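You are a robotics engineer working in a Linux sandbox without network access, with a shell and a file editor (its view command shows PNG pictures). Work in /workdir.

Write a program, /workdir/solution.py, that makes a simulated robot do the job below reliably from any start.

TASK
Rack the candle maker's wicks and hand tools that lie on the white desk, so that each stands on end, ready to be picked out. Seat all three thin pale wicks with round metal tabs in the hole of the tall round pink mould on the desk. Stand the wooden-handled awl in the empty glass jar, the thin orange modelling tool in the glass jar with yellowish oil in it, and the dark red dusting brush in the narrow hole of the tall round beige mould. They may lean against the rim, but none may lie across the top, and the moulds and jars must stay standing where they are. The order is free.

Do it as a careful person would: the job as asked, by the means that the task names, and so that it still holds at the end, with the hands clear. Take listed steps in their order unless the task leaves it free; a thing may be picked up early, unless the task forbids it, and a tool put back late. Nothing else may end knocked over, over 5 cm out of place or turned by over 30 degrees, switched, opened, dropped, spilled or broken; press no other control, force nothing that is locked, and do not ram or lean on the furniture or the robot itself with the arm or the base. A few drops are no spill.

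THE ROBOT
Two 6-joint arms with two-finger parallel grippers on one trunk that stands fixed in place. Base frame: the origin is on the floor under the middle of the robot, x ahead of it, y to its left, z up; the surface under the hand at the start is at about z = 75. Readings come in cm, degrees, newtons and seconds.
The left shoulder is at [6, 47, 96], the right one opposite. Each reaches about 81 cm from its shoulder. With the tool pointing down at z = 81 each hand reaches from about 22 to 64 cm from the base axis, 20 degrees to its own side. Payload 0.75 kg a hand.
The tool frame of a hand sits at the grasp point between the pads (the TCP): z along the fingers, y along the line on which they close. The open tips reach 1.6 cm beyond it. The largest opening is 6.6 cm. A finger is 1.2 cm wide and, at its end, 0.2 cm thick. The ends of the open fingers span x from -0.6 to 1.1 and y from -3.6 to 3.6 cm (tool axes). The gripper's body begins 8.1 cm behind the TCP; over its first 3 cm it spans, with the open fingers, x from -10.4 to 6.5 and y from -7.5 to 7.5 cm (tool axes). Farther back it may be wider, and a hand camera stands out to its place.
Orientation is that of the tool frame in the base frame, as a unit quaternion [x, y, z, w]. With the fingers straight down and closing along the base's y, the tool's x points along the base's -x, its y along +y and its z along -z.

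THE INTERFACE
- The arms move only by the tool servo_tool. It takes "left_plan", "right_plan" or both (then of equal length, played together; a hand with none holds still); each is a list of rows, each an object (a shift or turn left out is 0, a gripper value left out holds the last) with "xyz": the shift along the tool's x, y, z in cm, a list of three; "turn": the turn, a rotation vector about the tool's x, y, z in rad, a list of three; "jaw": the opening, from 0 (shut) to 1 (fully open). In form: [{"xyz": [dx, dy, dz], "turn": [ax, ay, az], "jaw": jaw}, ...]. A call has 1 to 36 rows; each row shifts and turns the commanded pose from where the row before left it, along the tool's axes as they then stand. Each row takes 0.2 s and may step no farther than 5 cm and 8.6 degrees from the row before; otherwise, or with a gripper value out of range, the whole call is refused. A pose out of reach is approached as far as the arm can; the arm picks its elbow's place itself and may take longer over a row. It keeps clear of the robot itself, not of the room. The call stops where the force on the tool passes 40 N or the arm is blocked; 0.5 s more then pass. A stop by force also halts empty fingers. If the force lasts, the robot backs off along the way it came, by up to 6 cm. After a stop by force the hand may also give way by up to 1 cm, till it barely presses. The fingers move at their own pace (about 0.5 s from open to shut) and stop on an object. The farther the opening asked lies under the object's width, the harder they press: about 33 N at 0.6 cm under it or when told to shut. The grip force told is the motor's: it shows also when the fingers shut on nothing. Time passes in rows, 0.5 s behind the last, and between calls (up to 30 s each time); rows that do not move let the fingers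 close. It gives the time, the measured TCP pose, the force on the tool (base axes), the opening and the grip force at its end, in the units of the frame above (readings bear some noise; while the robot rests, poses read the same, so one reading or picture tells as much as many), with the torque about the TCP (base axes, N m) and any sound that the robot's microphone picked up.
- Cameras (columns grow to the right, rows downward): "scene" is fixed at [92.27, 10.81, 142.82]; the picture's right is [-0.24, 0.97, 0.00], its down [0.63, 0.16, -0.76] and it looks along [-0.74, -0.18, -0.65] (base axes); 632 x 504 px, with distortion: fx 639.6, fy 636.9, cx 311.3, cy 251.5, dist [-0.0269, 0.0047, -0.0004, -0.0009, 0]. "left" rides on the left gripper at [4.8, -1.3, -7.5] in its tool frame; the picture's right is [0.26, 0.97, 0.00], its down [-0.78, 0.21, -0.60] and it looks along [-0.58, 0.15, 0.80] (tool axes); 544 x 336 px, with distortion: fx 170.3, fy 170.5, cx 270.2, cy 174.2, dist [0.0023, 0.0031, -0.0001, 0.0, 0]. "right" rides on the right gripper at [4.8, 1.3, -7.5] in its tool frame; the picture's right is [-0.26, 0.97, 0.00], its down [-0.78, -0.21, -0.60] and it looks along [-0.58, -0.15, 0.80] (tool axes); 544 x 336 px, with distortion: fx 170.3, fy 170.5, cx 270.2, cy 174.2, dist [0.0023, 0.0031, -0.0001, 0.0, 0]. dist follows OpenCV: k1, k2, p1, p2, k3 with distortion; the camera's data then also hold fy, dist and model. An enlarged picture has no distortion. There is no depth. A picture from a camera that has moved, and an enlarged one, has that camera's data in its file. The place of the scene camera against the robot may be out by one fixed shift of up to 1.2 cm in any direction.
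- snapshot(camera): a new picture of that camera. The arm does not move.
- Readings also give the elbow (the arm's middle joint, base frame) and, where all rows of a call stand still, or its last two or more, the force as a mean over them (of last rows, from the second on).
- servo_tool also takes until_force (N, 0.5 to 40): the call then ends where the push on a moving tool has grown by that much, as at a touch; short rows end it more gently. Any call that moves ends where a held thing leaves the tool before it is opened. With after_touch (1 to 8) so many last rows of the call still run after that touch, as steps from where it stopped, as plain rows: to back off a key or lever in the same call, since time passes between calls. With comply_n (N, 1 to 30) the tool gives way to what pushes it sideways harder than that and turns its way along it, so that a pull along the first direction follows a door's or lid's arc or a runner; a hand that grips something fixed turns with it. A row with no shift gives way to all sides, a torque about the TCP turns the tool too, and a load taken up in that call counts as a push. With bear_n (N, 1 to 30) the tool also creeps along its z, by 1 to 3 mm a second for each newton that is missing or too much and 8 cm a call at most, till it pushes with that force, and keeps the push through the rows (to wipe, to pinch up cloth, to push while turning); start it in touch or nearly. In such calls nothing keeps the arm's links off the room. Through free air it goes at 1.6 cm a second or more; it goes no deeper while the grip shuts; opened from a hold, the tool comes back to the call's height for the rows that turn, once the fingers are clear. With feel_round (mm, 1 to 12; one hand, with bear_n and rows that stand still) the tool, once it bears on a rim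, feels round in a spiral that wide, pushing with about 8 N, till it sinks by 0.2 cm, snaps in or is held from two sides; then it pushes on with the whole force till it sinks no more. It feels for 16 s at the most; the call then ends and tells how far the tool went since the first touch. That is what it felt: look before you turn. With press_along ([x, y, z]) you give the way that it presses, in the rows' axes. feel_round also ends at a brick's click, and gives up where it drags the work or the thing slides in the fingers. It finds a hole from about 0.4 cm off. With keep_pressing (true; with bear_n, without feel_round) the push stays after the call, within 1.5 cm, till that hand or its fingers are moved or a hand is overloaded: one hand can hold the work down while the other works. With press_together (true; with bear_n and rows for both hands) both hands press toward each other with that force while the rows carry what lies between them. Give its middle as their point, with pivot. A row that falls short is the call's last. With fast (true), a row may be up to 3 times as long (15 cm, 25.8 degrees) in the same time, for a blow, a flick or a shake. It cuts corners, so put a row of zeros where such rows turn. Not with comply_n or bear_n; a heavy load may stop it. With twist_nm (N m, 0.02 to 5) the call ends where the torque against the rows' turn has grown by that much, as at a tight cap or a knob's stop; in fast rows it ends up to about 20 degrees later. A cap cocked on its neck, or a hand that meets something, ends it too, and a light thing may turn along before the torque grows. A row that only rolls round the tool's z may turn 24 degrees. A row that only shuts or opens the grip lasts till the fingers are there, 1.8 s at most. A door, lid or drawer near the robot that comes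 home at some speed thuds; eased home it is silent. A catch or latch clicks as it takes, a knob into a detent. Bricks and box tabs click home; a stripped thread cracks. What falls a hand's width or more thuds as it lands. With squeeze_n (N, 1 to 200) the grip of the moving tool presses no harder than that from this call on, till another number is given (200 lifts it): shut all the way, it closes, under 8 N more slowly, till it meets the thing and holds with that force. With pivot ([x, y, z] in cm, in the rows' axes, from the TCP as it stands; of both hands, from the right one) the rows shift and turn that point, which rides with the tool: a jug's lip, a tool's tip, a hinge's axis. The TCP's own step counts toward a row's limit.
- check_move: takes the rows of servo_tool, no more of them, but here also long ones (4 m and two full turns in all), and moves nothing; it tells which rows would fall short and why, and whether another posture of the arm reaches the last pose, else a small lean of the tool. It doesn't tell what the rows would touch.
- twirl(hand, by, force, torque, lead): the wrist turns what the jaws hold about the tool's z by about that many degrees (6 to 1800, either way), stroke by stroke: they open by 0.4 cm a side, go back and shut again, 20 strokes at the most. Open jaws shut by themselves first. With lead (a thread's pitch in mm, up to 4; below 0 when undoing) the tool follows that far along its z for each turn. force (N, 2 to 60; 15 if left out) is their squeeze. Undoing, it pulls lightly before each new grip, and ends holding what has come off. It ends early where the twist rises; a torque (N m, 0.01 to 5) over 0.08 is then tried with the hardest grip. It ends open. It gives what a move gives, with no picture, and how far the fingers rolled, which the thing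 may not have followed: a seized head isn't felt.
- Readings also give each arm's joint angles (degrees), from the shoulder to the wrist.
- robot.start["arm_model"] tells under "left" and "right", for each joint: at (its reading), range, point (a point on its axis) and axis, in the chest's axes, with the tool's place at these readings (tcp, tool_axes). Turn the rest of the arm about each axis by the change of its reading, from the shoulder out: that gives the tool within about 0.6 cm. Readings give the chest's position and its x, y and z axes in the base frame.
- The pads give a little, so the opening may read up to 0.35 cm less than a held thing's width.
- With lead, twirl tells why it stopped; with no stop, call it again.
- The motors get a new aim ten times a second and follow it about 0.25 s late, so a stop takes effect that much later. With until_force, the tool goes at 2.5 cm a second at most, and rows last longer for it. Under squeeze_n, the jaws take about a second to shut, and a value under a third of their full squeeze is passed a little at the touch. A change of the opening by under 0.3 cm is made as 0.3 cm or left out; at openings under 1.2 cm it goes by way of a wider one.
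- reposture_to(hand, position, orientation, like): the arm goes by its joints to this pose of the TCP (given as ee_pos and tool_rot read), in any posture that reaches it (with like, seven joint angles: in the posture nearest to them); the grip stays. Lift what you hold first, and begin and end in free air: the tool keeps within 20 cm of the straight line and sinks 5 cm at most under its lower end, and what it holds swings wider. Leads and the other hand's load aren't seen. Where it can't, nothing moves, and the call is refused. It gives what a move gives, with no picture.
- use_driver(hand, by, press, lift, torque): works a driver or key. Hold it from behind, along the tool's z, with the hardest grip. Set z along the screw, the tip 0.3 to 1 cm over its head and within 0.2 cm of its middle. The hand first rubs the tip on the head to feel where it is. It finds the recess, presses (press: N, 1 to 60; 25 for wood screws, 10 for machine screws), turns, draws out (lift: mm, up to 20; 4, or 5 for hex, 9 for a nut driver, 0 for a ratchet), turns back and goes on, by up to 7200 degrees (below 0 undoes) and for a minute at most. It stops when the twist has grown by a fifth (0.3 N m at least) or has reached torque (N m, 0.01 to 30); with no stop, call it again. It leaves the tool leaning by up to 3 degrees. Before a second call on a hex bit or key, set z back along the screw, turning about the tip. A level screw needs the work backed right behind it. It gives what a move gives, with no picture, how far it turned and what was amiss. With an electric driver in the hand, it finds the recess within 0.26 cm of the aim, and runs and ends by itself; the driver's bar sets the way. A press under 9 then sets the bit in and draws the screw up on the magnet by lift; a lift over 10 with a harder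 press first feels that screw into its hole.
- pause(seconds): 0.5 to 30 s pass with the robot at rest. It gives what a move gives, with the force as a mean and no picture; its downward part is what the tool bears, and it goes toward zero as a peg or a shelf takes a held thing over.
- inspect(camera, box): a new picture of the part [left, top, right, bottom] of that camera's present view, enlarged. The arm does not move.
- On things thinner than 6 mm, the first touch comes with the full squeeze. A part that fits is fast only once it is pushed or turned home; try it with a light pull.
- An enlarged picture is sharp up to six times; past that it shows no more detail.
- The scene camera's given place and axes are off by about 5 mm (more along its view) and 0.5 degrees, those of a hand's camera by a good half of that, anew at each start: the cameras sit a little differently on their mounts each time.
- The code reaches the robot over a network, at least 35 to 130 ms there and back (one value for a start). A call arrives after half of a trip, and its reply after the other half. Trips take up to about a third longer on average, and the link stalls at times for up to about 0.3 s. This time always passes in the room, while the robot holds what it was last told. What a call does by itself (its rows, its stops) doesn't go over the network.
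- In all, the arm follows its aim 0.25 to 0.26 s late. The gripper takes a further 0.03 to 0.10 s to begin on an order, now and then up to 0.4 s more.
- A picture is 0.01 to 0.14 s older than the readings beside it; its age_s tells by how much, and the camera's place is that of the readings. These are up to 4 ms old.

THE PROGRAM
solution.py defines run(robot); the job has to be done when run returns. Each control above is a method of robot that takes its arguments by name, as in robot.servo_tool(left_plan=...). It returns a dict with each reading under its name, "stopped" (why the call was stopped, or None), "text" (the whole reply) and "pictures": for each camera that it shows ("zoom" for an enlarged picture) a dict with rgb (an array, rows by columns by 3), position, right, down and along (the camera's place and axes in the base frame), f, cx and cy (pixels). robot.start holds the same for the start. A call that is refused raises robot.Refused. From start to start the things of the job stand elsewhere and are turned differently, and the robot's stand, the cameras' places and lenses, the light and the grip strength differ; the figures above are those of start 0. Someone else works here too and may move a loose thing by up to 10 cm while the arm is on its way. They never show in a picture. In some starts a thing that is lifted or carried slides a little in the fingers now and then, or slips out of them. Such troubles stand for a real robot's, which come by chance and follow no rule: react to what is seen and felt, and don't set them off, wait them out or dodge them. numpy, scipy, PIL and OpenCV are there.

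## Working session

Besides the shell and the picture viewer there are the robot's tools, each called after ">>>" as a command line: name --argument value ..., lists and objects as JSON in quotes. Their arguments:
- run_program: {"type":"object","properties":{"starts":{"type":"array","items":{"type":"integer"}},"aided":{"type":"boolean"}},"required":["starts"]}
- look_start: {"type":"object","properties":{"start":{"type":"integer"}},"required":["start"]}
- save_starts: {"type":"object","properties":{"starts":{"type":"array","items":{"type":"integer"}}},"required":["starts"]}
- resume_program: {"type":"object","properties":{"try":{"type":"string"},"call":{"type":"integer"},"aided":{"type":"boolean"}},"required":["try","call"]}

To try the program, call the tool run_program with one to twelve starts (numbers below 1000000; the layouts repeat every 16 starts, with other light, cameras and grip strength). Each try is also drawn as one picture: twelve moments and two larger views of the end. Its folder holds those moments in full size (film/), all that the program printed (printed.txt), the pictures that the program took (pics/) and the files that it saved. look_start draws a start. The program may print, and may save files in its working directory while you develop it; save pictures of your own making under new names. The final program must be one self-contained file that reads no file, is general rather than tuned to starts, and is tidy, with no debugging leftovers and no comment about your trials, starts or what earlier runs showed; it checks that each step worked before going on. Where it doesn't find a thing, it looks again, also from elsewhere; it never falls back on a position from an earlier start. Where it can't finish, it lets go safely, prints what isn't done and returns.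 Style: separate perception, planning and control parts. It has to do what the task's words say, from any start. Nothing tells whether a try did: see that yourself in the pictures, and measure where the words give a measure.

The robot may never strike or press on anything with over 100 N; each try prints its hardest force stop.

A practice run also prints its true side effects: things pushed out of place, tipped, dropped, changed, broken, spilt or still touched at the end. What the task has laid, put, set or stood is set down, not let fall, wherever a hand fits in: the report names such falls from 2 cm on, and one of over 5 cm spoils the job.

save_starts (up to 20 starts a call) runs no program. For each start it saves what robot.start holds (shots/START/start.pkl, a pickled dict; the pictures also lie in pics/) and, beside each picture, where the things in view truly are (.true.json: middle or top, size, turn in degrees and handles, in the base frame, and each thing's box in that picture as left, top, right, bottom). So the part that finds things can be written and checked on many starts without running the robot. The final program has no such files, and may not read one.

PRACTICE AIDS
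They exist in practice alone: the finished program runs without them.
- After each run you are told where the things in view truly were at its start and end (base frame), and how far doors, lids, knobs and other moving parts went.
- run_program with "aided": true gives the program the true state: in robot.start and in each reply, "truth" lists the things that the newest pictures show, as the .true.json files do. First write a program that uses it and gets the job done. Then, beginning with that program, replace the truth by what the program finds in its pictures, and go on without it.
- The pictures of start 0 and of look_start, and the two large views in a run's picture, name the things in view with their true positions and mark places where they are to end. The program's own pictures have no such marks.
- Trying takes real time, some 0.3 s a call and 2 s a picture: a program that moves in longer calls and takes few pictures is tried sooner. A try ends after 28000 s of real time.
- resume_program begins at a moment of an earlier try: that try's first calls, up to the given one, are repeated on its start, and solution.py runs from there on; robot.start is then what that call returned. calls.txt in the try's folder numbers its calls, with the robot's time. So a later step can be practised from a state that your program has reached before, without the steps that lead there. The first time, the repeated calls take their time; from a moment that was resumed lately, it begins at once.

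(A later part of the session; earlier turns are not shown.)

>>> run_program --starts '[824,825,826,827,828,829,830,831,832,833,834,835]'

```text
start 824: the program ran to its end; ended at 513 s after 602 calls; force stops 0; side effects: none; picture: runs/081_start824/film.png
truly, at the start (base frame, cm): tabbed wick middle [27.0, 25.0, 75.3], turned -90.0 degrees; tall pink tulip mould middle [47.5, 27.8, 78.0], turned -65.0 degrees; tabbed wick middle [37.0, 17.0, 75.4], turned -90.0 degrees; tabbed wick middle [27.0, 33.0, 75.3], turned -90.0 degrees; wooden awl middle [29.5, 6.6, 75.7], turned 162.0 degrees; empty candle jar middle [44.0, 4.0, 78.4], turned -90.0 degrees; orange modelling tool middle [32.1, -8.1, 75.5], turned -104.0 degrees; empty candle jar middle [52.3, 17.2, 78.4], turned 82.0 degrees; dusting brush middle [26.4, -9.3, 75.6], turned 98.0 degrees; tall rosebud mould middle [48.2, -12.0, 78.0], turned -117.0 degrees; warming plate cord middle [59.9, -19.0, 75.7]
truly, at the end (base frame, cm): tabbed wick middle [47.0, 28.9, 82.0], turned -26.0 degrees; tall pink tulip mould middle [47.5, 27.8, 78.0], turned -65.0 degrees; tabbed wick middle [47.1, 27.4, 82.0], turned 107.0 degrees; tabbed wick middle [48.2, 28.0, 82.0], turned -52.0 degrees; wooden awl middle [43.0, 2.9, 81.2], turned 52.0 degrees; empty candle jar middle [44.0, 4.0, 78.4], turned -90.0 degrees; orange modelling tool middle [51.9, 14.5, 82.4], turned 83.0 degrees; empty candle jar middle [52.3, 17.2, 78.4], turned 82.0 degrees; dusting brush middle [51.4, -14.3, 84.8], turned -35.0 degrees; tall rosebud mould middle [48.2, -12.0, 78.0], turned -117.0 degrees
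truly, parts that move: fan rotor turns from 0 (shut) to 360 (open) degrees: 0 at the start, 0 to 0 on the way, 0 at the end; fan button slides from 0 (shut) to 2 (open) mm: -0 at the start, -0 to -0 on the way, -0 at the end; dial turns from 0 (shut) to 355 (open) degrees: 0 at the start, 0 to 0 on the way, 0 at the end; wick case lid turns from 0 (shut) to 125 (open) degrees: -0 at the start, -0 to -0 on the way, -0 at the end
All wicks and tools stand in their holders.

start 825: the program ran to its end; ended at 562 s after 609 calls; force stops 0; side effects: none; picture: runs/081_start825/film.png
truly, at the start (base frame, cm): tabbed wick middle [27.0, 20.0, 75.3], turned -90.0 degrees; tall pink tulip mould middle [40.6, 23.8, 78.0], turned -111.0 degrees; tabbed wick middle [37.0, 12.0, 75.4], turned -90.0 degrees; tabbed wick middle [27.0, 28.0, 75.3], turned -90.0 degrees; wooden awl middle [28.8, 5.8, 75.7], turned -171.0 degrees; empty candle jar middle [44.0, -1.0, 78.4], turned -90.0 degrees; orange modelling tool middle [30.5, -8.0, 75.5], turned -173.0 degrees; empty candle jar middle [51.5, 12.1, 78.4], turned 102.0 degrees; dusting brush middle [35.3, -36.3, 75.6], turned -32.0 degrees; tall rosebud mould middle [50.1, -19.4, 78.0], turned 167.0 degrees; warming plate cord middle [59.9, -24.0, 75.7]
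truly, at the end (base frame, cm): tabbed wick middle [40.2, 25.6, 81.9], turned 1.0 degrees; tall pink tulip mould middle [40.6, 23.8, 78.0], turned -111.0 degrees; tabbed wick middle [41.4, 23.7, 82.0], turned 171.0 degrees; tabbed wick middle [40.0, 23.4, 82.0], turned 25.0 degrees; wooden awl middle [44.0, 0.5, 81.2], turned -90.0 degrees; empty candle jar middle [44.0, -1.0, 78.4], turned -90.0 degrees; orange modelling tool middle [52.6, 9.6, 82.5], turned -66.0 degrees; empty candle jar middle [51.5, 12.1, 78.4], turned 102.0 degrees; dusting brush middle [53.2, -22.0, 84.8], turned -38.0 degrees; tall rosebud mould middle [50.1, -19.4, 78.0], turned 167.0 degrees
truly, parts that move: fan rotor turns from 0 (shut) to 360 (open) degrees: 0 at the start, 0 to 0 on the way, 0 at the end; fan button slides from 0 (shut) to 2 (open) mm: -0 at the start, -0 to -0 on the way, -0 at the end; red warming plate switch turns from -10 (shut) to 10 (open) degrees: -10 at the start, -10 to -10 on the way, -10 at the end; warming plate minus key slides from 0 (shut) to 2 (open) mm: -0 at the start, -0 to -0 on the way, -0 at the end; dial turns from 0 (shut) to 355 (open) degrees: 0 at the start, 0 to 0 on the way, 0 at the end; wick case lid turns from 0 (shut) to 125 (open) degrees: -0 at the start, -0 to -0 on the way, -0 at the end
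All wicks and tools stand in their holders.

start 826: the program ran to its end; ended at 500 s after 623 calls; force stops 0; side effects: none; picture: runs/081_start826/film.png
truly, at the start (base frame, cm): tabbed wick middle [27.0, 20.0, 75.3], turned -90.0 degrees; tall pink tulip mould middle [54.2, 23.5, 78.0], turned 104.0 degrees; tabbed wick middle [37.0, 12.0, 75.4], turned -90.0 degrees; tabbed wick middle [27.0, 28.0, 75.3], turned -90.0 degrees; wooden awl middle [26.1, -8.1, 75.7], turned -96.0 degrees; empty candle jar middle [44.0, -1.0, 78.4], turned -90.0 degrees; orange modelling tool middle [35.0, -0.3, 75.5], turned 77.0 degrees; empty candle jar middle [51.5, 13.7, 78.4], turned -111.0 degrees; dusting brush middle [40.3, -37.2, 75.6], turned -8.0 degrees; tall rosebud mould middle [52.1, -11.3, 78.0], turned -21.0 degrees; warming plate cord middle [59.9, -24.0, 75.7]
truly, at the end (base frame, cm): tabbed wick middle [54.3, 24.1, 82.0], turned -108.0 degrees; tall pink tulip mould middle [54.2, 23.5, 78.0], turned 104.0 degrees; tabbed wick middle [53.0, 23.4, 82.0], turned 97.0 degrees; tabbed wick middle [54.3, 22.8, 82.0], turned 107.0 degrees; wooden awl middle [44.6, -2.0, 81.4], turned 115.0 degrees; empty candle jar middle [44.1, -0.9, 78.4], turned -91.0 degrees; orange modelling tool middle [53.8, 12.2, 82.4], turned -35.0 degrees; empty candle jar middle [51.5, 13.7, 78.4], turned -111.0 degrees; dusting brush middle [55.1, -13.9, 84.8], turned -40.0 degrees; tall rosebud mould middle [52.1, -11.3, 78.0], turned -21.0 degrees; warming plate cord middle [59.9, -24.0, 75.7]
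truly, parts that move: fan button slides from 0 (shut) to 2 (open) mm: -0 at the start, -0 to -0 on the way, -0 at the end; fan rotor turns from 0 (shut) to 360 (open) degrees: 0 at the start, 0 to 0 on the way, 0 at the end; dial turns from 0 (shut) to 355 (open) degrees: 0 at the start, 0 to 0 on the way, 0 at the end; wick case lid turns from 0 (shut) to 125 (open) degrees: -0 at the start, -0 to -0 on the way, -0 at the end
All wicks and tools stand in their holders.

start 827: the program ran to its end; ended at 491 s after 618 calls; force stops 0; side effects: none; picture: runs/081_start827/film.png
truly, at the start (base frame, cm): tabbed wick middle [32.0, 25.0, 75.3], turned -90.0 degrees; tall pink tulip mould middle [54.6, 25.6, 78.0], turned 164.0 degrees; tabbed wick middle [42.0, 17.0, 75.4], turned -90.0 degrees; tabbed wick middle [32.0, 33.0, 75.3], turned -90.0 degrees; wooden awl middle [30.2, -4.2, 75.7], turned -105.0 degrees; empty candle jar middle [47.3, -6.6, 78.4], turned -13.0 degrees; orange modelling tool middle [49.6, 4.0, 75.5], turned 6.0 degrees; empty candle jar middle [50.0, 13.0, 78.4], turned -90.0 degrees; dusting brush middle [39.9, -18.9, 75.6], turned 9.0 degrees; tall rosebud mould middle [55.2, -18.8, 78.0], turned -132.0 degrees
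truly, at the end (base frame, cm): tabbed wick middle [55.0, 24.9, 82.0], turned 72.0 degrees; tall pink tulip mould middle [54.6, 25.6, 78.0], turned 164.0 degrees; tabbed wick middle [52.8, 25.1, 82.0], turned -108.0 degrees; tabbed wick middle [54.6, 26.3, 82.0], turned 81.0 degrees; wooden awl middle [46.3, -7.7, 81.2], turned 58.0 degrees; empty candle jar middle [47.3, -6.6, 78.4], turned -13.0 degrees; orange modelling tool middle [52.7, 12.4, 82.4], turned 169.0 degrees; empty candle jar middle [50.0, 13.0, 78.4], turned -90.0 degrees; dusting brush middle [57.2, -22.4, 84.8], turned -62.0 degrees; tall rosebud mould middle [55.2, -18.8, 78.0], turned -132.0 degrees
truly, parts that move: fan button slides from 0 (shut) to 2 (open) mm: -0 at the start, -0 to -0 on the way, -0 at the end; fan rotor turns from 0 (shut) to 360 (open) degrees: 0 at the start, 0 to 0 on the way, 0 at the end; dial turns from 0 (shut) to 355 (open) degrees: 0 at the start, 0 to 0 on the way, 0 at the end; wick case lid turns from 0 (shut) to 125 (open) degrees: -0 at the start, -0 to -0 on the way, -0 at the end
Trying again: the jar with oil is not where it was seen
All wicks and tools stand in their holders.

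start 828: the program ran to its end; ended at 505 s after 597 calls; force stops 0; side effects: none; picture: runs/081_start828/film.png
truly, at the start (base frame, cm): tabbed wick middle [27.0, 20.0, 75.3], turned -90.0 degrees; tall pink tulip mould middle [43.8, 21.1, 78.0], turned 163.0 degrees; tabbed wick middle [37.0, 12.0, 75.4], turned -90.0 degrees; tabbed wick middle [27.0, 28.0, 75.3], turned -90.0 degrees; wooden awl middle [35.7, 20.9, 75.7], turned 99.0 degrees; empty candle jar middle [49.4, -3.7, 78.4], turned 95.0 degrees; orange modelling tool middle [31.0, -3.8, 75.5], turned -147.0 degrees; empty candle jar middle [53.2, 16.9, 78.4], turned -174.0 degrees; dusting brush middle [39.5, -25.5, 75.6], turned 1.0 degrees; tall rosebud mould middle [43.7, -16.6, 78.0], turned 86.0 degrees; warming plate cord middle [59.9, -24.0, 75.7]; fan button middle [70.4, 4.1, 77.9], slid to -0.0 (shut 0.0, open 0.2)
truly, at the end (base frame, cm): tabbed wick middle [44.2, 20.4, 82.0], turned -156.0 degrees; tall pink tulip mould middle [43.8, 21.1, 78.0], turned 163.0 degrees; tabbed wick middle [42.2, 20.4, 82.0], turned -51.0 degrees; tabbed wick middle [43.8, 21.6, 82.0], turned 174.0 degrees; wooden awl middle [48.2, -4.7, 81.2], turned 52.0 degrees; empty candle jar middle [49.4, -3.7, 78.4], turned 95.0 degrees; orange modelling tool middle [55.4, 15.4, 82.5], turned 149.0 degrees; empty candle jar middle [53.2, 16.9, 78.4], turned -174.0 degrees; dusting brush middle [47.4, -17.9, 84.8], turned -18.0 degrees; tall rosebud mould middle [43.7, -16.6, 78.0], turned 86.0 degrees; warming plate cord middle [59.9, -24.0, 75.7]
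truly, parts that move: fan button slides from 0 (shut) to 2 (open) mm: -0 at the start, -0 to -0 on the way, -0 at the end; fan rotor turns from 0 (shut) to 360 (open) degrees: 0 at the start, 0 to 0 on the way, 0 at the end; dial turns from 0 (shut) to 355 (open) degrees: 0 at the start, 0 to 0 on the way, 0 at the end; wick case lid turns from 0 (shut) to 125 (open) degrees: -0 at the start, -0 to -0 on the way, -0 at the end
All wicks and tools stand in their holders.

start 829: the program ran to its end; ended at 761 s after 1256 calls; force stops 0; side effects: none; picture: runs/081_start829/film.png
truly, at the start (base frame, cm): tabbed wick middle [27.0, 20.0, 75.3], turned -90.0 degrees; tall pink tulip mould middle [41.9, 22.3, 78.0], turned 168.0 degrees; tabbed wick middle [37.0, 12.0, 75.4], turned -90.0 degrees; tabbed wick middle [27.0, 28.0, 75.3], turned -90.0 degrees; wooden awl middle [28.8, 4.8, 75.7], turned 39.0 degrees; empty candle jar middle [51.4, -1.3, 78.4], turned 7.0 degrees; orange modelling tool middle [33.1, -11.1, 75.5], turned -73.0 degrees; empty candle jar middle [53.2, 9.5, 78.4], turned 85.0 degrees; dusting brush middle [44.7, -28.2, 75.6], turned 38.0 degrees; tall rosebud mould middle [47.6, -16.9, 78.0], turned -92.0 degrees; warming plate cord middle [59.9, -24.0, 75.7]; warming plate middle [68.8, 26.3, 80.4], turned -88.0 degrees
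truly, at the end (base frame, cm): tabbed wick middle [27.0, 20.0, 75.3], turned -90.0 degrees; tall pink tulip mould middle [41.9, 22.3, 78.0], turned 168.0 degrees; tabbed wick middle [42.6, 21.9, 82.0], turned 66.0 degrees; tabbed wick middle [41.3, 22.2, 82.0], turned -43.0 degrees; wooden awl middle [50.1, -2.0, 81.2], turned 31.0 degrees; empty candle jar middle [51.4, -1.3, 78.4], turned 7.0 degrees; orange modelling tool middle [55.5, 8.2, 82.4], turned 156.0 degrees; empty candle jar middle [53.2, 9.5, 78.4], turned 85.0 degrees; dusting brush middle [51.1, -19.0, 84.8], turned -31.0 degrees; tall rosebud mould middle [47.6, -16.9, 78.0], turned -92.0 degrees
truly, parts that move: fan button slides from 0 (shut) to 2 (open) mm: -0 at the start, -0 to -0 on the way, -0 at the end; warming plate minus key slides from 0 (shut) to 2 (open) mm: -0 at the start, -0 to -0 on the way, -0 at the end; fan rotor turns from 0 (shut) to 360 (open) degrees: 0 at the start, 0 to 0 on the way, 0 at the end; warming plate plus key slides from 0 (shut) to 2 (open) mm: -0 at the start, -0 to -0 on the way, -0 at the end; dial turns from 0 (shut) to 355 (open) degrees: 0 at the start, 0 to 0 on the way, 0 at the end; wick case lid turns from 0 (shut) to 125 (open) degrees: -0 at the start, -0 to -0 on the way, -0 at the end
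Trying again: the wick is not where it was seen
Not done: 1 wick not seen standing in the pink mould.

start 830: the program ran to its end; ended at 500 s after 597 calls; force stops 0; side effects: none; picture: runs/081_start830/film.png
truly, at the start (base frame, cm): tabbed wick middle [32.0, 20.0, 75.3], turned -90.0 degrees; tall pink tulip mould middle [52.8, 23.4, 78.0], turned 14.0 degrees; tabbed wick middle [42.0, 12.0, 75.4], turned -90.0 degrees; tabbed wick middle [32.0, 28.0, 75.3], turned -90.0 degrees; wooden awl middle [31.6, 9.7, 75.7], turned 72.0 degrees; empty candle jar middle [49.0, -4.4, 78.4], turned 74.0 degrees; orange modelling tool middle [36.3, -5.4, 75.5], turned -147.0 degrees; empty candle jar middle [56.7, 8.9, 78.4], turned -75.0 degrees; dusting brush middle [32.8, -22.5, 75.6], turned 38.0 degrees; tall rosebud mould middle [54.4, -15.4, 78.0], turned 87.0 degrees
truly, at the end (base frame, cm): tabbed wick middle [52.4, 25.2, 82.0], turned 77.0 degrees; tall pink tulip mould middle [52.8, 23.4, 78.0], turned 14.0 degrees; tabbed wick middle [53.5, 23.3, 82.0], turned -171.0 degrees; tabbed wick middle [52.1, 23.0, 82.0], turned 130.0 degrees; wooden awl middle [47.8, -3.5, 81.2], turned -49.0 degrees; empty candle jar middle [49.0, -4.4, 78.4], turned 74.0 degrees; orange modelling tool middle [58.3, 11.1, 82.4], turned -126.0 degrees; empty candle jar middle [56.7, 8.9, 78.4], turned -75.0 degrees; dusting brush middle [50.6, -16.0, 84.9], turned -173.0 degrees; tall rosebud mould middle [54.4, -15.4, 78.0], turned 87.0 degrees; small weighing cup middle [21.5, 67.5, 77.3], turned -90.0 degrees
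truly, parts that move: fan rotor turns from 0 (shut) to 360 (open) degrees: 0 at the start, 0 to 0 on the way, 0 at the end; fan button slides from 0 (shut) to 2 (open) mm: -0 at the start, -0 to -0 on the way, -0 at the end; top drawer unit drawer slides from 0 (shut) to 535 (open) mm: 0 at the start, 0 to 0 on the way, 0 at the end; wick case lid turns from 0 (shut) to 125 (open) degrees: -0 at the start, -0 to -0 on the way, -0 at the end; dial turns from 0 (shut) to 355 (open) degrees: 0 at the start, 0 to 0 on the way, 0 at the end
All wicks and tools stand in their holders.

start 831: the program ran to its end; ended at 579 s after 660 calls; force stops 0; side effects: none; picture: runs/081_start831/film.png
truly, at the start (base frame, cm): tabbed wick middle [27.0, 20.0, 75.3], turned -90.0 degrees; tall pink tulip mould middle [49.0, 23.5, 78.0], turned 70.0 degrees; tabbed wick middle [37.0, 12.0, 75.4], turned -90.0 degrees; tabbed wick middle [27.0, 28.0, 75.3], turned -90.0 degrees; wooden awl middle [26.5, 2.6, 75.7], turned -98.0 degrees; empty candle jar middle [54.2, 1.9, 78.4], turned -90.0 degrees; orange modelling tool middle [44.8, -7.7, 75.5], turned -7.0 degrees; empty candle jar middle [54.3, 11.8, 78.4], turned -82.0 degrees; dusting brush middle [37.1, -35.9, 75.6], turned -70.0 degrees; tall rosebud mould middle [50.1, -15.1, 78.0], turned 106.0 degrees; warming plate middle [68.8, 26.3, 80.4], turned -88.0 degrees
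truly, at the end (base frame, cm): tabbed wick middle [48.5, 25.2, 82.0], turned 90.0 degrees; tall pink tulip mould middle [49.0, 23.5, 78.0], turned 70.0 degrees; tabbed wick middle [48.4, 23.1, 82.0], turned -70.0 degrees; tabbed wick middle [49.8, 23.5, 82.0], turned -17.0 degrees; wooden awl middle [53.2, 0.8, 81.2], turned 53.0 degrees; empty candle jar middle [54.2, 1.9, 78.4], turned -90.0 degrees; orange modelling tool middle [51.6, 12.0, 82.4], turned -3.0 degrees; empty candle jar middle [54.3, 11.8, 78.4], turned -82.0 degrees; dusting brush middle [53.3, -17.4, 84.8], turned -33.0 degrees; tall rosebud mould middle [50.1, -15.1, 78.0], turned 106.0 degrees; warming plate cord middle [59.9, -24.0, 75.7]
truly, parts that move: fan rotor turns from 0 (shut) to 360 (open) degrees: 0 at the start, 0 to 0 on the way, 0 at the end; fan button slides from 0 (shut) to 2 (open) mm: -0 at the start, -0 to -0 on the way, -0 at the end; red warming plate switch turns from -10 (shut) to 10 (open) degrees: -10 at the start, -10 to -10 on the way, -10 at the end; wick case lid turns from 0 (shut) to 125 (open) degrees: -0 at the start, -0 to -0 on the way, -0 at the end; dial turns from 0 (shut) to 355 (open) degrees: 0 at the start, 0 to 0 on the way, 0 at the end; sprung tweezer leaf turns from 0 (shut) to 6 (open) degrees: -0 at the start, -0 to -0 on the way, -0 at the end
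Trying again: the wick is not where it was seen
Trying again: the modelling tool is not where it was seen
Trying again: the brush is not where it was seen
All wicks and tools stand in their holders.

start 832: the program ran to its end; ended at 530 s after 601 calls; force stops 0; side effects: none; picture: runs/081_start832/film.png
truly, at the start (base frame, cm): tabbed wick middle [27.0, 20.0, 75.3], turned -90.0 degrees; tall pink tulip mould middle [41.8, 21.4, 78.0], turned -148.0 degrees; tabbed wick middle [37.0, 12.0, 75.4], turned -90.0 degrees; tabbed wick middle [27.0, 28.0, 75.3], turned -90.0 degrees; wooden awl middle [24.3, 5.0, 75.7], turned -96.0 degrees; empty candle jar middle [50.3, -5.6, 78.4], turned -169.0 degrees; orange modelling tool middle [34.2, -11.8, 75.5], turned -89.0 degrees; empty candle jar middle [49.4, 7.4, 78.4], turned -178.0 degrees; dusting brush middle [24.8, -21.8, 75.6], turned -86.0 degrees; tall rosebud mould middle [46.7, -23.8, 78.0], turned 87.0 degrees; warming plate cord middle [59.9, -24.0, 75.7]
truly, at the end (base frame, cm): tabbed wick middle [42.4, 21.1, 82.0], turned 114.0 degrees; tall pink tulip mould middle [41.8, 21.4, 78.0], turned -148.0 degrees; tabbed wick middle [41.1, 21.5, 82.0], turned -128.0 degrees; tabbed wick middle [41.9, 22.5, 82.0], turned 35.0 degrees; wooden awl middle [49.0, -6.3, 81.2], turned 31.0 degrees; empty candle jar middle [50.3, -5.6, 78.4], turned -169.0 degrees; orange modelling tool middle [52.1, 7.5, 82.4], turned -179.0 degrees; empty candle jar middle [49.4, 7.4, 78.4], turned -178.0 degrees; dusting brush middle [46.0, -19.9, 84.8], turned 98.0 degrees; tall rosebud mould middle [46.7, -23.8, 78.0], turned 87.0 degrees; small weighing cup middle [16.5, 67.5,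 77.3], turned -90.0 degrees; warming plate cord middle [59.9, -24.0, 75.7]
truly, parts that move: fan button slides from 0 (shut) to 2 (open) mm: -0 at the start, -0 to -0 on the way, -0 at the end; fan rotor turns from 0 (shut) to 360 (open) degrees: 0 at the start, 0 to 0 on the way, 0 at the end; dial turns from 0 (shut) to 355 (open) degrees: 0 at the start, 0 to 0 on the way, 0 at the end
All wicks and tools stand in their holders.

start 833: the program ran to its end; ended at 478 s after 583 calls; force stops 0; side effects: none; picture: runs/081_start833/film.png
truly, at the start (base frame, cm): tabbed wick middle [27.0, 20.0, 75.3], turned -90.0 degrees; tall pink tulip mould middle [41.9, 21.0, 78.0], turned 91.0 degrees; tabbed wick middle [37.0, 12.0, 75.4], turned -90.0 degrees; tabbed wick middle [27.0, 28.0, 75.3], turned -90.0 degrees; wooden awl middle [31.7, 2.8, 75.7], turned -167.0 degrees; empty candle jar middle [47.0, 4.4, 78.4], turned 73.0 degrees; orange modelling tool middle [28.0, -10.8, 75.5], turned -57.0 degrees; empty candle jar middle [54.5, 15.9, 78.4], turned -12.0 degrees; dusting brush middle [29.8, -34.3, 75.6], turned -67.0 degrees; tall rosebud mould middle [40.1, -15.8, 78.0], turned -93.0 degrees; warming plate cord middle [59.9, -24.0, 75.7]
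truly, at the end (base frame, cm): tabbed wick middle [42.9, 22.5, 82.0], turned 141.0 degrees; tall pink tulip mould middle [41.9, 21.0, 78.0], turned 91.0 degrees; tabbed wick middle [42.5, 20.5, 82.0], turned -72.0 degrees; tabbed wick middle [41.3, 20.9, 82.0], turned 101.0 degrees; wooden awl middle [46.7, 5.8, 81.2], turned -80.0 degrees; empty candle jar middle [47.0, 4.4, 78.4], turned 73.0 degrees; orange modelling tool middle [56.6, 17.7, 82.4], turned -140.0 degrees; empty candle jar middle [54.5, 15.9, 78.4], turned -12.0 degrees; dusting brush middle [39.6, -11.9, 84.8], turned 96.0 degrees; tall rosebud mould middle [40.1, -15.8, 78.0], turned -93.0 degrees; small weighing cup middle [16.5, 67.5, 77.3], turned -90.0 degrees
truly, parts that move: fan button slides from 0 (shut) to 2 (open) mm: -0 at the start, -0 to -0 on the way, -0 at the end; fan rotor turns from 0 (shut) to 360 (open) degrees: 0 at the start, 0 to 0 on the way, 0 at the end; top drawer unit drawer slides from 0 (shut) to 535 (open) mm: 0 at the start, 0 to 0 on the way, 0 at the end; dial turns from 0 (shut) to 355 (open) degrees: 0 at the start, 0 to 0 on the way, 0 at the end
Trying again: the jar with oil is not where it was seen
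All wicks and tools stand in their holders.

start 834: the program ran to its end; ended at 503 s after 607 calls; force stops 0; side effects: none; picture: runs/081_start834/film.png
truly, at the start (base frame, cm): tabbed wick middle [27.0, 20.0, 75.3], turned -90.0 degrees; tall pink tulip mould middle [52.3, 21.1, 78.0], turned 78.0 degrees; tabbed wick middle [37.0, 12.0, 75.4], turned -90.0 degrees; tabbed wick middle [27.0, 28.0, 75.3], turned -90.0 degrees; wooden awl middle [32.1, 3.8, 75.7], turned 134.0 degrees; empty candle jar middle [44.0, -1.0, 78.4], turned -90.0 degrees; orange modelling tool middle [44.2, -7.6, 75.5], turned -6.0 degrees; empty candle jar middle [54.2, 8.1, 78.4], turned -179.0 degrees; dusting brush middle [36.0, -34.2, 75.6], turned -111.0 degrees; tall rosebud mould middle [44.9, -20.0, 78.0], turned 107.0 degrees; warming plate middle [68.8, 26.3, 80.4], turned -88.0 degrees; warming plate cord middle [59.9, -24.0, 75.7]; fan button middle [70.4, 4.1, 77.9], slid to -0.0 (shut 0.0, open 0.2)
truly, at the end (base frame, cm): tabbed wick middle [51.2, 19.6, 82.0], turned 71.0 degrees; tall pink tulip mould middle [52.3, 21.1, 78.0], turned 78.0 degrees; tabbed wick middle [53.1, 21.1, 82.0], turned 98.0 degrees; tabbed wick middle [52.1, 21.9, 82.0], turned 62.0 degrees; wooden awl middle [43.6, 0.4, 81.2], turned -66.0 degrees; empty candle jar middle [44.0, -1.0, 78.4], turned -90.0 degrees; orange modelling tool middle [51.5, 8.3, 82.4], turned -4.0 degrees; empty candle jar middle [54.2, 8.1, 78.4], turned -179.0 degrees; dusting brush middle [44.1, -16.1, 84.8], turned 100.0 degrees; tall rosebud mould middle [44.9, -20.0, 78.0], turned 107.0 degrees; small weighing cup middle [16.5, 67.5, 77.3], turned -90.0 degrees
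truly, parts that move: fan button slides from 0 (shut) to 2 (open) mm: -0 at the start, -0 to -0 on the way, -0 at the end; fan rotor turns from 0 (shut) to 360 (open) degrees: 0 at the start, 0 to 0 on the way, 0 at the end; dial turns from 0 (shut) to 355 (open) degrees: 0 at the start, 0 to 0 on the way, 0 at the end; wick case lid turns from 0 (shut) to 125 (open) degrees: -0 at the start, -0 to -0 on the way, -0 at the end
All wicks and tools stand in their holders.

start 835: the program ran to its end; ended at 544 s after 617 calls; force stops 0; side effects: none; picture: runs/081_start835/film.png
truly, at the start (base frame, cm): tabbed wick middle [32.0, 20.0, 75.3], turned -90.0 degrees; tall pink tulip mould middle [49.6, 23.8, 78.0], turned 20.0 degrees; tabbed wick middle [42.0, 12.0, 75.4], turned -90.0 degrees; tabbed wick middle [32.0, 28.0, 75.3], turned -90.0 degrees; wooden awl middle [34.4, 4.4, 75.7], turned -176.0 degrees; empty candle jar middle [49.0, -1.0, 78.4], turned -90.0 degrees; orange modelling tool middle [36.4, -10.3, 75.5], turned -91.0 degrees; empty candle jar middle [57.8, 3.8, 78.4], turned -157.0 degrees; dusting brush middle [43.0, -32.0, 75.6], turned -145.0 degrees; tall rosebud mould middle [44.9, -12.8, 78.0], turned 7.0 degrees; warming plate middle [73.8, 26.3, 80.4], turned -88.0 degrees
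truly, at the end (base frame, cm): tabbed wick middle [49.8, 23.1, 82.0], turned 149.0 degrees; tall pink tulip mould middle [49.6, 23.8, 78.0], turned 20.0 degrees; tabbed wick middle [49.6, 24.4, 82.0], turned -67.0 degrees; tabbed wick middle [47.8, 23.5, 82.0], turned 97.0 degrees; wooden awl middle [47.8, -2.0, 81.2], turned 33.0 degrees; empty candle jar middle [49.0, -1.0, 78.4], turned -90.0 degrees; orange modelling tool middle [59.4, 1.5, 82.4], turned -57.0 degrees; empty candle jar middle [57.8, 3.8, 78.4], turned -157.0 degrees; dusting brush middle [48.4, -14.7, 84.8], turned -30.0 degrees; tall rosebud mould middle [44.9, -12.8, 78.0], turned 7.0 degrees
truly, parts that move: fan button slides from 0 (shut) to 2 (open) mm: -0 at the start, -0 to -0 on the way, -0 at the end; fan rotor turns from 0 (shut) to 360 (open) degrees: 0 at the start, 0 to 0 on the way, 0 at the end; red warming plate switch turns from -10 (shut) to 10 (open) degrees: -10 at the start, -10 to -10 on the way, -10 at the end; wick case lid turns from 0 (shut) to 125 (open) degrees: -0 at the start, -0 to -0 on the way, -0 at the end; dial turns from 0 (shut) to 355 (open) degrees: 0 at the start, 0 to 0 on the way, 0 at the end
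All wicks and tools stand in their holders.
```

```bash
cd /workdir && cp solution.py final_v2.py && sed -n '1,/^def find_standing/p' src/2_perception.py
```

```text
# ======================================================================================
# Perception
# ======================================================================================

PLAN_DETAIL = 14.0          # pixels per cm in a plan of the desk
SURE_ROD, SURE_HOLDER = 0.45, 0.72          # the least scores of things that count as seen
CLEAR_ROD = 0.7             # the same for a lying rod of a kind that was thought to be racked
DESK_SPOTS = combinations(np.arange(*WORK_X, 1.5), np.arange(*WORK_Y, 1.5), (DESK_Z,)).T


def ramp(value, zero, one):
    return np.clip((value - zero) / (one - zero), 0, 1)


def blurred(layer, sigma):
    return cv2.GaussianBlur(layer, (0, 0), sigma) if sigma else layer


class View:
    """A picture, the pinhole camera that took it, and the layers that things are sought in.

    Tint is the logarithm of the white desk's colour. Where the picture shows nothing, it is black."""

    def __init__(self, rgb, place, matrix, tint):
        self.rgb, self.place, self.matrix, self.tint = rgb, place, matrix, tint
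        self.blur = 0.0
        self.free = np.ones(rgb.shape[:2], np.float32)      # 0 where the picture is accounted for
        self._layers = {}

    @classmethod
    def of(cls, picture, tint=None):
        lens = np.array([[picture["f"], 0, picture["cx"]], [0, picture["f"], picture["cy"]], [0, 0, 1]])
        axes = np.array([picture["right"], picture["down"], picture["along"]])
        view = cls(np.asarray(picture["rgb"], np.float32), np.array(picture["position"], float), lens @ axes, tint)
        if tint is None:
            colours = np.log(view.sample(view.rgb, DESK_SPOTS[None])[0] + 8)
            whiteness = colours.min(1)
            view.tint = np.median(colours[whiteness > np.sort(whiteness)[-20] - 0.4], 0)
        return view

    def but(self, **changes):
        """The same picture with another camera, blur or mask."""
        view = copy.copy(self)
        vars(view).update(changes)
        return view

    def without(self, rods):
        """The same picture with the rods masked, so that they are not taken for others."""
        free = self.free.copy()
        for rod in rods:
            side = (rod.kind.thickness / 2 + 0.15) * unit(np.cross(rod.axis, rod.foot - self.place))
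            head = rod.head + 0.5 * rod.axis
            corners = np.array([rod.foot - side, rod.foot + side, head + side, head - side])
            cv2.fillConvexPoly(free, np.int32(self.project(corners).round()), 0.0)
        return self.but(free=free)

    @property
    def size(self):
        return np.array(self.rgb.shape[1::-1])

    def project(self, points):
        rays = (points - self.place).reshape(-1, 3) @ self.matrix.T
        return (rays[:, :2] / np.maximum(rays[:, 2:], 0.5)).reshape(*points.shape[:-1], 2)

    def cast(self, pixels, z):
        """Where the rays through the pixels reach the height z."""
        rays = np.insert(np.asarray(pixels, float), 2, 1, axis=-1) @ np.linalg.inv(self.matrix).T
        return self.place + rays * (z - self.place[2]) / rays[..., 2:]

    def sample(self, layer, points):
        pixels = self.project(points).astype(np.float32).reshape(len(points), -1, 2)
        return cv2.remap(layer, pixels, None, cv2.INTER_LINEAR).reshape(points.shape[:-1] + layer.shape[2:])

    def layer(self, make, *arguments):
        """What make draws from this picture, blurred; each is worked out once."""
        sharp, soft = ((make, arguments, blur) for blur in (0.0, self.blur))
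        if sharp not in self._layers:
            self._layers[sharp] = make(self.but(blur=0.0), *arguments).astype(np.float32)
        if soft not in self._layers:
            self._layers[soft] = blurred(self._layers[sharp], self.blur)
        return self._layers[soft]

    def outline(self, lines):
        """How well edges run along the pieces of lines given by their points: 1 at best, 0 by chance."""
        across, down = np.moveaxis(unit(np.diff(self.project(lines), axis=-2)), -1, 0)
        edge = self.sample(self.layer(edges), (lines[..., 1:, :] + lines[..., :-1, :]) / 2)
        return edge[..., 0] * (down ** 2 - across ** 2) - 2 * edge[..., 1] * across * down


def tones(view):
    """Brightness, redness and yellowness against the desk, as logarithms."""
    red, green, blue = np.moveaxis(np.log(blurred(view.rgb, 0.7) + 8) - view.tint, -1, 0)
    bright = np.maximum(red, green)
    return np.dstack([bright - np.percentile(bright[::4, ::4], 92), red - green, green - blue])


def edges(view):
    """Edges as vectors up to 1 long, at twice the angle of their normal, so that their sign drops out."""
    weighted = view.layer(tones) * np.float32([1.0, 1.0, 1.5])
    dx, dy = (cv2.Sobel(weighted, -1, *order, scale=1 / 8) for order in ((1, 0), (0, 1)))
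    xx, yy, xy = (blurred(product.sum(2), 0.8) for product in (dx * dx, dy * dy, dx * dy))
    return np.dstack([xx - yy, 2 * xy]) / (np.sqrt(xx + yy) * (np.sqrt(xx + yy) + 0.015) + 1e-9)[..., None]


def shown(view):
    """0 on the black robot and where there is no picture."""
    bright, red, _ = np.moveaxis(view.layer(tones), -1, 0)
    return ramp(bright + 2 * np.maximum(red - 0.15, 0), -1.1, -0.8)


def burnt(view):
    """Where the picture is so bright that its red is at the end of its range."""
    return blurred(view.rgb[..., 0], 0.7) > 248


def redness(view, colour):
    """A thing that is burnt out may be redder than it shows, and so nearer to the colour."""
    red = view.layer(tones)[..., 1]
    return np.where(burnt(view), np.clip(colour[0], red, 1.8 * red), red)


def likeness(view, colour):
    """1 where the picture has the colour. A pale one differs so little from the desk that it is given
    a gentle slope, on which only the contrast to the surroundings counts."""
    bright, red, yellow = np.moveaxis(view.layer(tones), -1, 0)
    strength = np.dot(colour, colour)
    if strength < 0.05:
        return 4 * np.exp(-5 * np.sqrt((red - colour[0]) ** 2 + (yellow - colour[1]) ** 2
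                                       + (0.2 * np.minimum(bright + 0.4, 0)) ** 2))
    red = redness(view, colour)
    along = (red * colour[0] + yellow * colour[1]) / strength
    aside = np.abs(red * colour[1] - yellow * colour[0]) / strength
    return ramp(along, 0.5, 0.75) * ramp(along, 1.55, 1.3) * ramp(aside, 0.3, 0.15)


def greyness(view, colour):
    """0 on a holder of that red colour, in light or shade, and 1 on a grey or pale thing before it."""
    return ramp(redness(view, colour) / colour[0], 0.7, 0.15)


def plan_view(tiles, low, high):
    """Joins pictures from one place into the view of a camera there that looks straight down at the
    part of the desk between the corners low and high."""
    place = tiles[0].place
    f = PLAN_DETAIL * (place[2] - DESK_Z)
    row, column = PLAN_DETAIL * (place[:2] - low)
    matrix = np.array([[f, 0, column], [0, f, row], [0, 0, 1]]) @ np.array([EY, EX, -UP])
    size = tuple(int(n) for n in PLAN_DETAIL * np.subtract(high, low)[::-1])
    total = 0
    for tile in tiles:
        across, down = (np.clip(np.minimum(np.arange(n), np.arange(n)[::-1]) - 3, 0, 40) for n in tile.size)
        weight = np.outer(down, across).astype(np.float32)
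        total = total + cv2.warpPerspective(np.dstack([tile.rgb * weight[..., None], weight]),
                                            matrix @ np.linalg.inv(tile.matrix), size)
    return View(total[..., :3] / np.maximum(total[..., 3:], 1e-3), place, matrix, tiles[0].tint)


def arc(middle, first, second, radius, degrees):
    """Points round a batch of middles, from the direction first toward second."""
    angle = np.asarray(degrees)[:, None] * DEG
    return middle[:, None] + radius * (np.cos(angle) * first[:, None] + np.sin(angle) * second[:, None])


def rod_scores(view, rods, sunk=0.0):
    """How well each of a batch of rods shows in the view, but for a length that is sunk in a holder.

    Its body must stand out by its colour and stop at its ends, and the rest must show its outline."""
    kind = rods.kind
    side = np.cross(rods.axis, unit(rods.foot - view.place))
    side, sine = unit(side), max(np.linalg.norm(side, axis=-1).mean(), 0.4)

    def beside(distances, offsets):
        return rods.at(distances)[:, None] + np.asarray(offsets)[..., None] * side[:, None, None]

    start, end = max(kind.body[0], sunk), kind.body[1]
    near_ends = np.r_[start + 0.2, start + 0.5, end - 0.5, end - 0.2]
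    past_ends = np.r_[start, start, end, end] + np.r_[-0.2, -0.6, 0.6, 0.2] / sine ** 2     # seen end-on, they bulge
    distances = np.r_[near_ends, past_ends, np.linspace(start + 1, end - 1, 11)]
    radius = kind.radius(np.clip(distances, start, end))
    strip = beside(distances, [-radius - 0.2, radius + 0.2, 0 * radius, -radius / 2, radius / 2])
    colour = view.sample(view.layer(likeness, kind.colour), strip)
    free = view.sample(view.free, strip[:, 2])
    contrast = free * np.tanh(1.5 * np.maximum(colour[:, 2:].mean(1) - colour[:, :2].max(1), 0))
    if kind.tab:
        # An edge may pass through the pale colour, but only a stem differs from both sides alike.
        left, right, inside = np.moveaxis(view.sample(view.layer(tones), strip[:, :3]) * [0.15, 1, 1], 1, 0)
        contrast *= ramp(np.sum(unit(inside - left) * unit(inside - right), -1), -0.2, 0.3)
        across = view.sample(view.layer(tones), beside(np.zeros(1), kind.tab * np.c_[[-0.65, 0.65, -1.6, 1.6]]))
        rest = view.outline(arc(rods.foot, side, np.cross(side, rods.axis), kind.tab, np.arange(0, 361, 30)))
        rest = rest.mean(1) + 0.5 * np.tanh(4 * np.linalg.norm(across[:, :2] - across[:, 2:], axis=-1).min((1, 2)))
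    else:
        bare = np.linspace(*((end, kind.length - 0.3) if end < kind.length else (0.5, start)), 8)
        rest = view.outline(beside(bare, np.outer([-1, 1], kind.radius(bare)))).mean((1, 2))
    covered = 1 - free * view.sample(view.layer(shown), strip[:, 2])
    body = np.maximum(contrast, 0.3 * covered)[:, 8:].mean(1)
    ends = (contrast[:, :4] * free[:, 4:8] - contrast[:, 4:8]).mean(1)
    return body * (0.85 if sunk else 0.7 + 0.3 * rest) + 0.25 * ends


def tab_scores(view, rods):
    """How well each of a batch of upright rods shows its tab, as a grey disc before its red holder."""
    kind = rods.kind
    side = unit(np.cross(rods.axis, rods.foot - view.place))

    def grey(share):
        ring = arc(rods.foot, side, np.cross(side, rods.axis), share * kind.tab, np.arange(0, 360, 15))
        return view.sample(view.layer(greyness, kind.holder.colour), ring).mean(1)

    return grey(0.4) * grey(0.8) * (1 - grey(1.25))


def holder_scores(view, holders):
    """How well each of a batch of holders shows in the view, by its outline and its mouth or content."""
    kind, mouth = holders.kind, holders.mouth
    left = unit(np.cross(holders.axis, mouth - view.place))
    far = np.cross(left, holders.axis)
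    all_round = np.arange(0, 361, 20)

    def ring(radius, degrees=all_round, middle=mouth):
        return arc(middle, far, left, radius, degrees)

    drops = np.linspace(0.5, 0.8 * kind.height, 6)[:, None] * holders.axis[..., None, None, :]
    flanks = view.outline(ring(kind.radius, (-95, 95))[:, :, None] - drops).mean((1, 2))
    if kind.glass:
        rim = np.mean([view.outline(ring(1.015 * radius)) for radius in (kind.hole, kind.radius)], (0, 2))
        inside = np.hstack([ring(1.5, all_round[1::3], mouth - drop * holders.axis) for drop in (4.2, 5.5)])
        oily = np.median(view.sample(view.layer(tones), inside)[..., 2], 1) > 0.08
        return rim + 0.3 * flanks - 0.4 * (oily != (kind is OIL_JAR))
    hole = 0
    for width in (0.15, 0.35, 0.6):
        inner, outer = (view.sample(view.layer(tones), ring(kind.hole + by, all_round[1:]))[..., 0]
                        for by in (-width, width))
        hole += np.tanh((outer - inner) / 0.3).mean(1) / 3
    face = ring(0.75 * kind.radius, all_round[1:])
    face = np.minimum(view.sample(view.layer(likeness, kind.colour), face), 1).mean(1)
    return face * (0.9 * hole + 0.2 * flanks)


def best_fit(view, scores, vary, reach, step, rounds=3):
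    """The thing that shows best among vary(offsets), on a grid of offsets and then on finer ones.

    Where the picture leaves it open, small offsets are preferred."""
    reach, step, best = np.array(reach, float), np.array(step, float), np.zeros(len(reach))
    pull = 0.02 / reach ** 2
    for _ in range(rounds):
        grid = best + combinations(*(np.arange(-n, n + 1) for n in np.round(reach / step))).T * step
        parts = np.array_split(grid, len(grid) // 2000 + 1)
        values = np.concatenate([scores(view, vary(*part.T[..., None])) for part in parts])
        index = np.argmax(values - grid ** 2 @ pull)
        best, reach, step = grid[index], step, step / 3
    return replace(vary(*best[:, None]), score=values[index])


def fit_lying(view, rod, reach, swing=9 * DEG):
    """The lying rod as the view shows it, within reach (along and across) of where it is thought to be."""
    along = unit(level(rod.axis))
    across = np.cross(UP, along)
    fine = 1.0 if rod.kind.tab else 2.0

    def vary(ahead, aside, angle):
        return lying_rod(rod.kind, rod.middle + ahead * along + aside * across, along + angle * across)

    return best_fit(view, rod_scores, vary, (*reach, swing), (0.45, 0.12 * fine, 1.5 * DEG * fine))


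def fit_holder(view, holder, reach):
    return best_fit(view, holder_scores, lambda x, y: holder.shifted(x * EX + y * EY), (reach, reach), (0.15, 0.15))


def peaks(layer, spacing, most):
    """Rows and columns of the highest local maxima."""
    tops = np.argwhere((layer > 0) & (layer >= cv2.dilate(layer, np.ones((spacing, spacing), np.uint8))))
    return tops[np.argsort(-layer[tuple(tops.T)])[:most]]


def on_desk(points):
    return np.all((points[..., :2] > (WORK_X[0], WORK_Y[0])) & (points[..., :2] < (WORK_X[1], WORK_Y[1])), -1)


def seek_holders(plan, kind, known):
    """Likely places of a holder of that shape in a plan of the desk: the known ones, and where
    edges form a ring as wide as its mouth."""
    scale = (plan.place[2] - DESK_Z) / (plan.place[2] - DESK_Z - kind.height) * PLAN_DETAIL
    radius = scale * ((kind.hole + kind.radius) / 2 if kind.glass else kind.hole)
    down, across = np.indices((2 * int(radius) + 17,) * 2) - (int(radius) + 8)
    distance = np.hypot(across, down) + 1e-6
    ring = np.exp(-((distance - radius) / 3) ** 2) / distance ** 2
    edge = plan.layer(edges)
    votes = (cv2.filter2D(edge[..., 0], -1, ring * (across ** 2 - down ** 2))
             + cv2.filter2D(edge[..., 1], -1, ring * 2 * across * down))
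    mouths = plan.cast(peaks(votes, 15, 80)[:, ::-1], DESK_Z + kind.height)
    mouths = mouths[on_desk(mouths)]
    if len(mouths):
        mouths = mouths[np.argsort(-holder_scores(plan.but(blur=1.5), Holder(kind, mouths)))[:8]]
    return [fit_holder(plan, Holder(kind, mouth), 0.6) for mouth in [*known, *mouths]]


def find_holders(plan, desk):
    """The holders in a plan of the desk. One that is still where it was is taken on less evidence."""
    found = {}
    for kind in HOLDER_KINDS:
        known = [desk.holders[kind].mouth] if kind in desk.holders else []
        best = SURE_HOLDER
        for holder in seek_holders(plan, kind, known):
            score = holder.score + sum(0.2 * (np.linalg.norm(holder.mouth - mouth) < 1) for mouth in known)
            free = all(np.linalg.norm(holder.mouth - other.mouth) > 5.5
                       for other in found.values() if other.kind is not kind)
            if score > best and free:
                found[kind], best = holder, score
    return found


def tab_shade(view, rod):
    """From -1 to 1, how much darker than the desk round it the foot of a lying rod is."""
    side = np.cross(UP, rod.axis)[None]
    tab = arc(rod.foot[None], side, UP[None], 0.6 * rod.kind.tab, np.arange(0, 360, 30))
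    round_it = arc(rod.foot[None], side, -rod.axis[None], 3 * rod.kind.tab, np.arange(-30, 211, 20))
    tab, round_it = (view.sample(view.layer(tones), points)[..., 0] for points in (tab, round_it))
    return np.tanh((np.percentile(round_it, 35) - tab.mean()) / 0.15)


def desk_share(view, rod):
    """How much of what is beside a lying rod looks like the white desk."""
    aside = (rod.kind.thickness / 2 + 0.8) * np.cross(UP, rod.axis)
    spots = rod.at(np.linspace(0, rod.kind.length, 12)) + np.array([[aside], [-aside]])
    bright, red, yellow = view.sample(view.layer(tones), spots).T
    return np.mean((bright > -0.6) & (np.hypot(red, yellow) < 0.13))


def seek_rods(plan, kind):
    """Likely places of a rod of that kind in a plan of the desk, starting from thin streaks of its colour."""
    width = int(PLAN_DETAIL * (2 * kind.thickness + 0.3)) | 1
    thin = cv2.morphologyEx(plan.layer(likeness, kind.colour), cv2.MORPH_TOPHAT, np.ones((width, width), np.uint8))
    seeds = peaks(blurred(np.minimum(thin, 1), max(width / 8, 1.5)) - 0.2, 15, 1000)
    seeds = plan.cast(seeds[:, ::-1], DESK_Z + np.mean(kind.rest))
    directions = heading(np.arange(0, 360, 2 if kind.tab else 4) * DEG)
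    leads = []
    for seed in seeds[on_desk(seeds)][:100 * kind.count]:
        scores = rod_scores(plan, lying_rod(kind, seed, directions))
        forth = directions[scores.argmax()]
        back = directions[np.argmax(scores + (directions @ forth < -0.9))]
        leads.append((scores.max(), seed, (forth, back)))
    rods = []
    for _, seed, ways in sorted(leads, key=lambda lead: -lead[0]):
        if len(rods) < kind.count + 4 and all(segment_distance(seed, rod.foot, rod.head) > 0.6 for rod in rods):
            ways = [fit_lying(plan, lying_rod(kind, seed, way), (5, 0.6), 3 * DEG) for way in ways]
            rod = max(ways, key=lambda way: way.score + 0.5 * tab_shade(plan, way))
            if all(np.linalg.norm(rod.middle - other.middle) > 1 for other in rods):
                rods.append(rod)
    return rods


def rod_distance(rod, foot, head):
    """How far most of the rod's body is from the line between the two points."""
    return np.median(segment_distance(rod.at(np.linspace(*rod.kind.body, 7)), foot, head))


def clearest(rods, desk, spacing):
    """Of all that was taken for lying rods the clearest: one in each place, and no more than there can be."""
    kept = []
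    for rod in sorted(rods, key=lambda each: -each.score):
        most = rod.kind.count if rod.score > CLEAR_ROD else desk.missing(rod.kind)
        if (sum(other.kind is rod.kind for other in kept) < most
                and all(rod_distance(rod, other.foot, other.head) > spacing for other in kept)):
            kept.append(rod)
    return kept


def find_rods(plan, desk):
    """The rods that lie in a plan of the desk, leaving out those that stand in the holders."""
    def in_plan(points):
        return plan.cast(plan.project(np.array(points)), DESK_Z + 0.4)

    found = []
    for rod in (rod for kind in ROD_KINDS for rod in seek_rods(plan, kind)):
        rod.score -= 0.15 * sum(np.linalg.norm(rod.middle - blank) < 4 for blank in desk.blanks)
        taken = [rod_distance(rod, *in_plan([other.foot, other.head])) < 2.0 for other in desk.standing()]
        for holder in desk.holders.values():
            taken.append(segment_distance(holder.at(0), rod.foot, rod.head) < holder.kind.radius - 0.7)
            if holder.kind is rod.kind.holder and desk.mates(rod.kind):
                taken.append(segment_distance(in_plan(holder.mouth), rod.foot, rod.head) < holder.kind.hole + 0.5)
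        if rod.score > SURE_ROD and desk_share(plan, rod) > 0.3 and not any(taken):
            found.append(rod)
    return clearest(found, desk, 1.0)


def sight_holder(view, holder, reach, step):
    """Where the holder seems to be to a camera that is turned against its readings. Reach and step
    count aside, up, round the line of sight and, if given, along it."""
    sight = holder.mouth - view.place
    side = unit(np.cross(UP, sight))

    def vary(aside, up, roll, farther=0.0):
        swing = turn(up * side + aside * np.cross(side, unit(sight)) + roll * sight, 1 / np.linalg.norm(sight))
        mouth = view.place + swing @ sight + farther * (swing @ unit(sight))
        return Holder(holder.kind, mouth, axis=swing @ holder.axis)

    return best_fit(view.but(blur=1.0), holder_scores, vary, reach, step, rounds=2)


def pin(view, seen, holder):
    """The view with its camera moved so that the seen holder comes to where that is thought to be.
    Whatever it shows near the holder is then right relative to it."""
    back = turn_between(seen.axis, UP)
    return view.but(place=holder.mouth + back @ (view.place - seen.mouth), matrix=view.matrix @ back.T)


def across_sight(view, rod):
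    """Two directions square to the line of sight to the rod: across the rod and along it."""
    side = unit(np.cross(rod.axis, rod.middle - view.place))
    return side, unit(np.cross(rod.middle - view.place, side))


def fit_held(view, rod, reach):
    """The rod in the air as the view shows it, at the distance where it is thought to be."""
    side, up = across_sight(view, rod)
    centre = np.mean(rod.kind.body)
    fine = 1.0 if rod.kind.tab else 2.0

    def vary(ahead, aside, angle, nod):
        axis = unit(rod.axis + angle * side + nod * np.cross(side, rod.axis))
        return Rod(rod.kind, rod.middle + ahead * up + aside * side - centre * axis, axis)

    return best_fit(view, rod_scores, vary, (max(reach, 2.0), reach, (5 + 3 * reach) * DEG, 4 * DEG),
                    (0.3, 0.12 * fine, 1.5 * DEG * fine, 4 * DEG))


class Sighting(NamedTuple):
    eye: np.ndarray
    rod: Rod
    marks: list             # distance from the foot, and doubts across and along the rod


def sight_rod(view, rod, reach, roll):
    """What a pinned view, whose camera may be rolled by that much, shows of a rod in the air, or
    None. If need be, it is sought farther off."""
    for wider in (1, 1.8):
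        seen = fit_held(view, rod, wider * reach)
        if seen.score > SURE_ROD:
            return Sighting(view.place, seen, [(at, 0.08 + roll * (at + 2), 0.3 + 0.03 * at) for at in rod.kind.body])
    return None


def sight_tab(view, rod):
    """What a pinned view shows of the tab of a rod that is close over its holder, or None. The
    stems are all alike, but those that stand in the holder show no tab."""
    side, up = across_sight(view, rod)
    seen = best_fit(view, tab_scores, lambda a, b: rod.shifted(a * side + b * up), (2.0, 1.6), (0.1, 0.1))
    return Sighting(view.place, seen, [(0.0, 0.12, 0.18)]) if seen.score > SURE_ROD else None


def fuse(sightings, expected):
    """The rod that best explains what pinned views show of it, by least squares on its foot and
    head. Also gives how far its foot may be off: without bounds, if the views disagree."""
    length = expected.kind.length
    rows, values = [], []

    def claim(direction, shares, rod, doubt):
        rows.append(np.outer(shares, direction).ravel() / doubt)
        values.append(rows[-1] @ np.r_[rod.foot, rod.head])

    for direction, doubt in ((EX, 2.5), (EY, 2.5), (UP, 1.0)):
        claim(direction, (0.3, 0.7), expected, doubt)
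        claim(direction, (-1, 1), expected, 4 * DEG * length)
    claim(expected.axis, (-1, 1), expected, 0.02)
    for eye, rod, marks in sightings:
        side = unit(np.cross(rod.axis, rod.foot - eye))
        for distance, across, along in marks:
            shares = (1 - distance / length, distance / length)
            claim(side, shares, rod, across)
            claim(unit(np.cross(side, rod.at(distance) - eye)), shares, rod, along)
    rows, values = np.array(rows), np.array(values)
    spread = np.linalg.inv(rows.T @ rows)
    foot, head = np.split(spread @ rows.T @ values, 2)
    misfit = np.sum((rows @ np.r_[foot, head] - values) ** 2) / (len(rows) - 6)
    doubt = np.sqrt(np.linalg.eigvalsh(spread[:2, :2])[-1]) if misfit < 2.2 else np.inf
    return Rod(expected.kind, foot, unit(head - foot), misfit), doubt


def looks_double(view, rod):
    """Whether a stem shows so wide before its red holder that there are two side by side."""
    side, _ = across_sight(view, rod)
    offsets = np.linspace(-3, 3, 25)[:, None] * rod.kind.thickness * side
    strip = rod.at(np.linspace(0.3, 0.9, 12) * rod.kind.length)[:, None] + offsets
    grey = view.sample(view.layer(greyness, rod.kind.holder.colour) * view.free, strip)
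    widths = grey[np.all(grey[:, [0, -1]] < 0.2, 1)].sum(1) / 4
    return len(widths) > 2 and np.median(widths) > 1.55


def find_standing(views, kind, holder, known, most):
```

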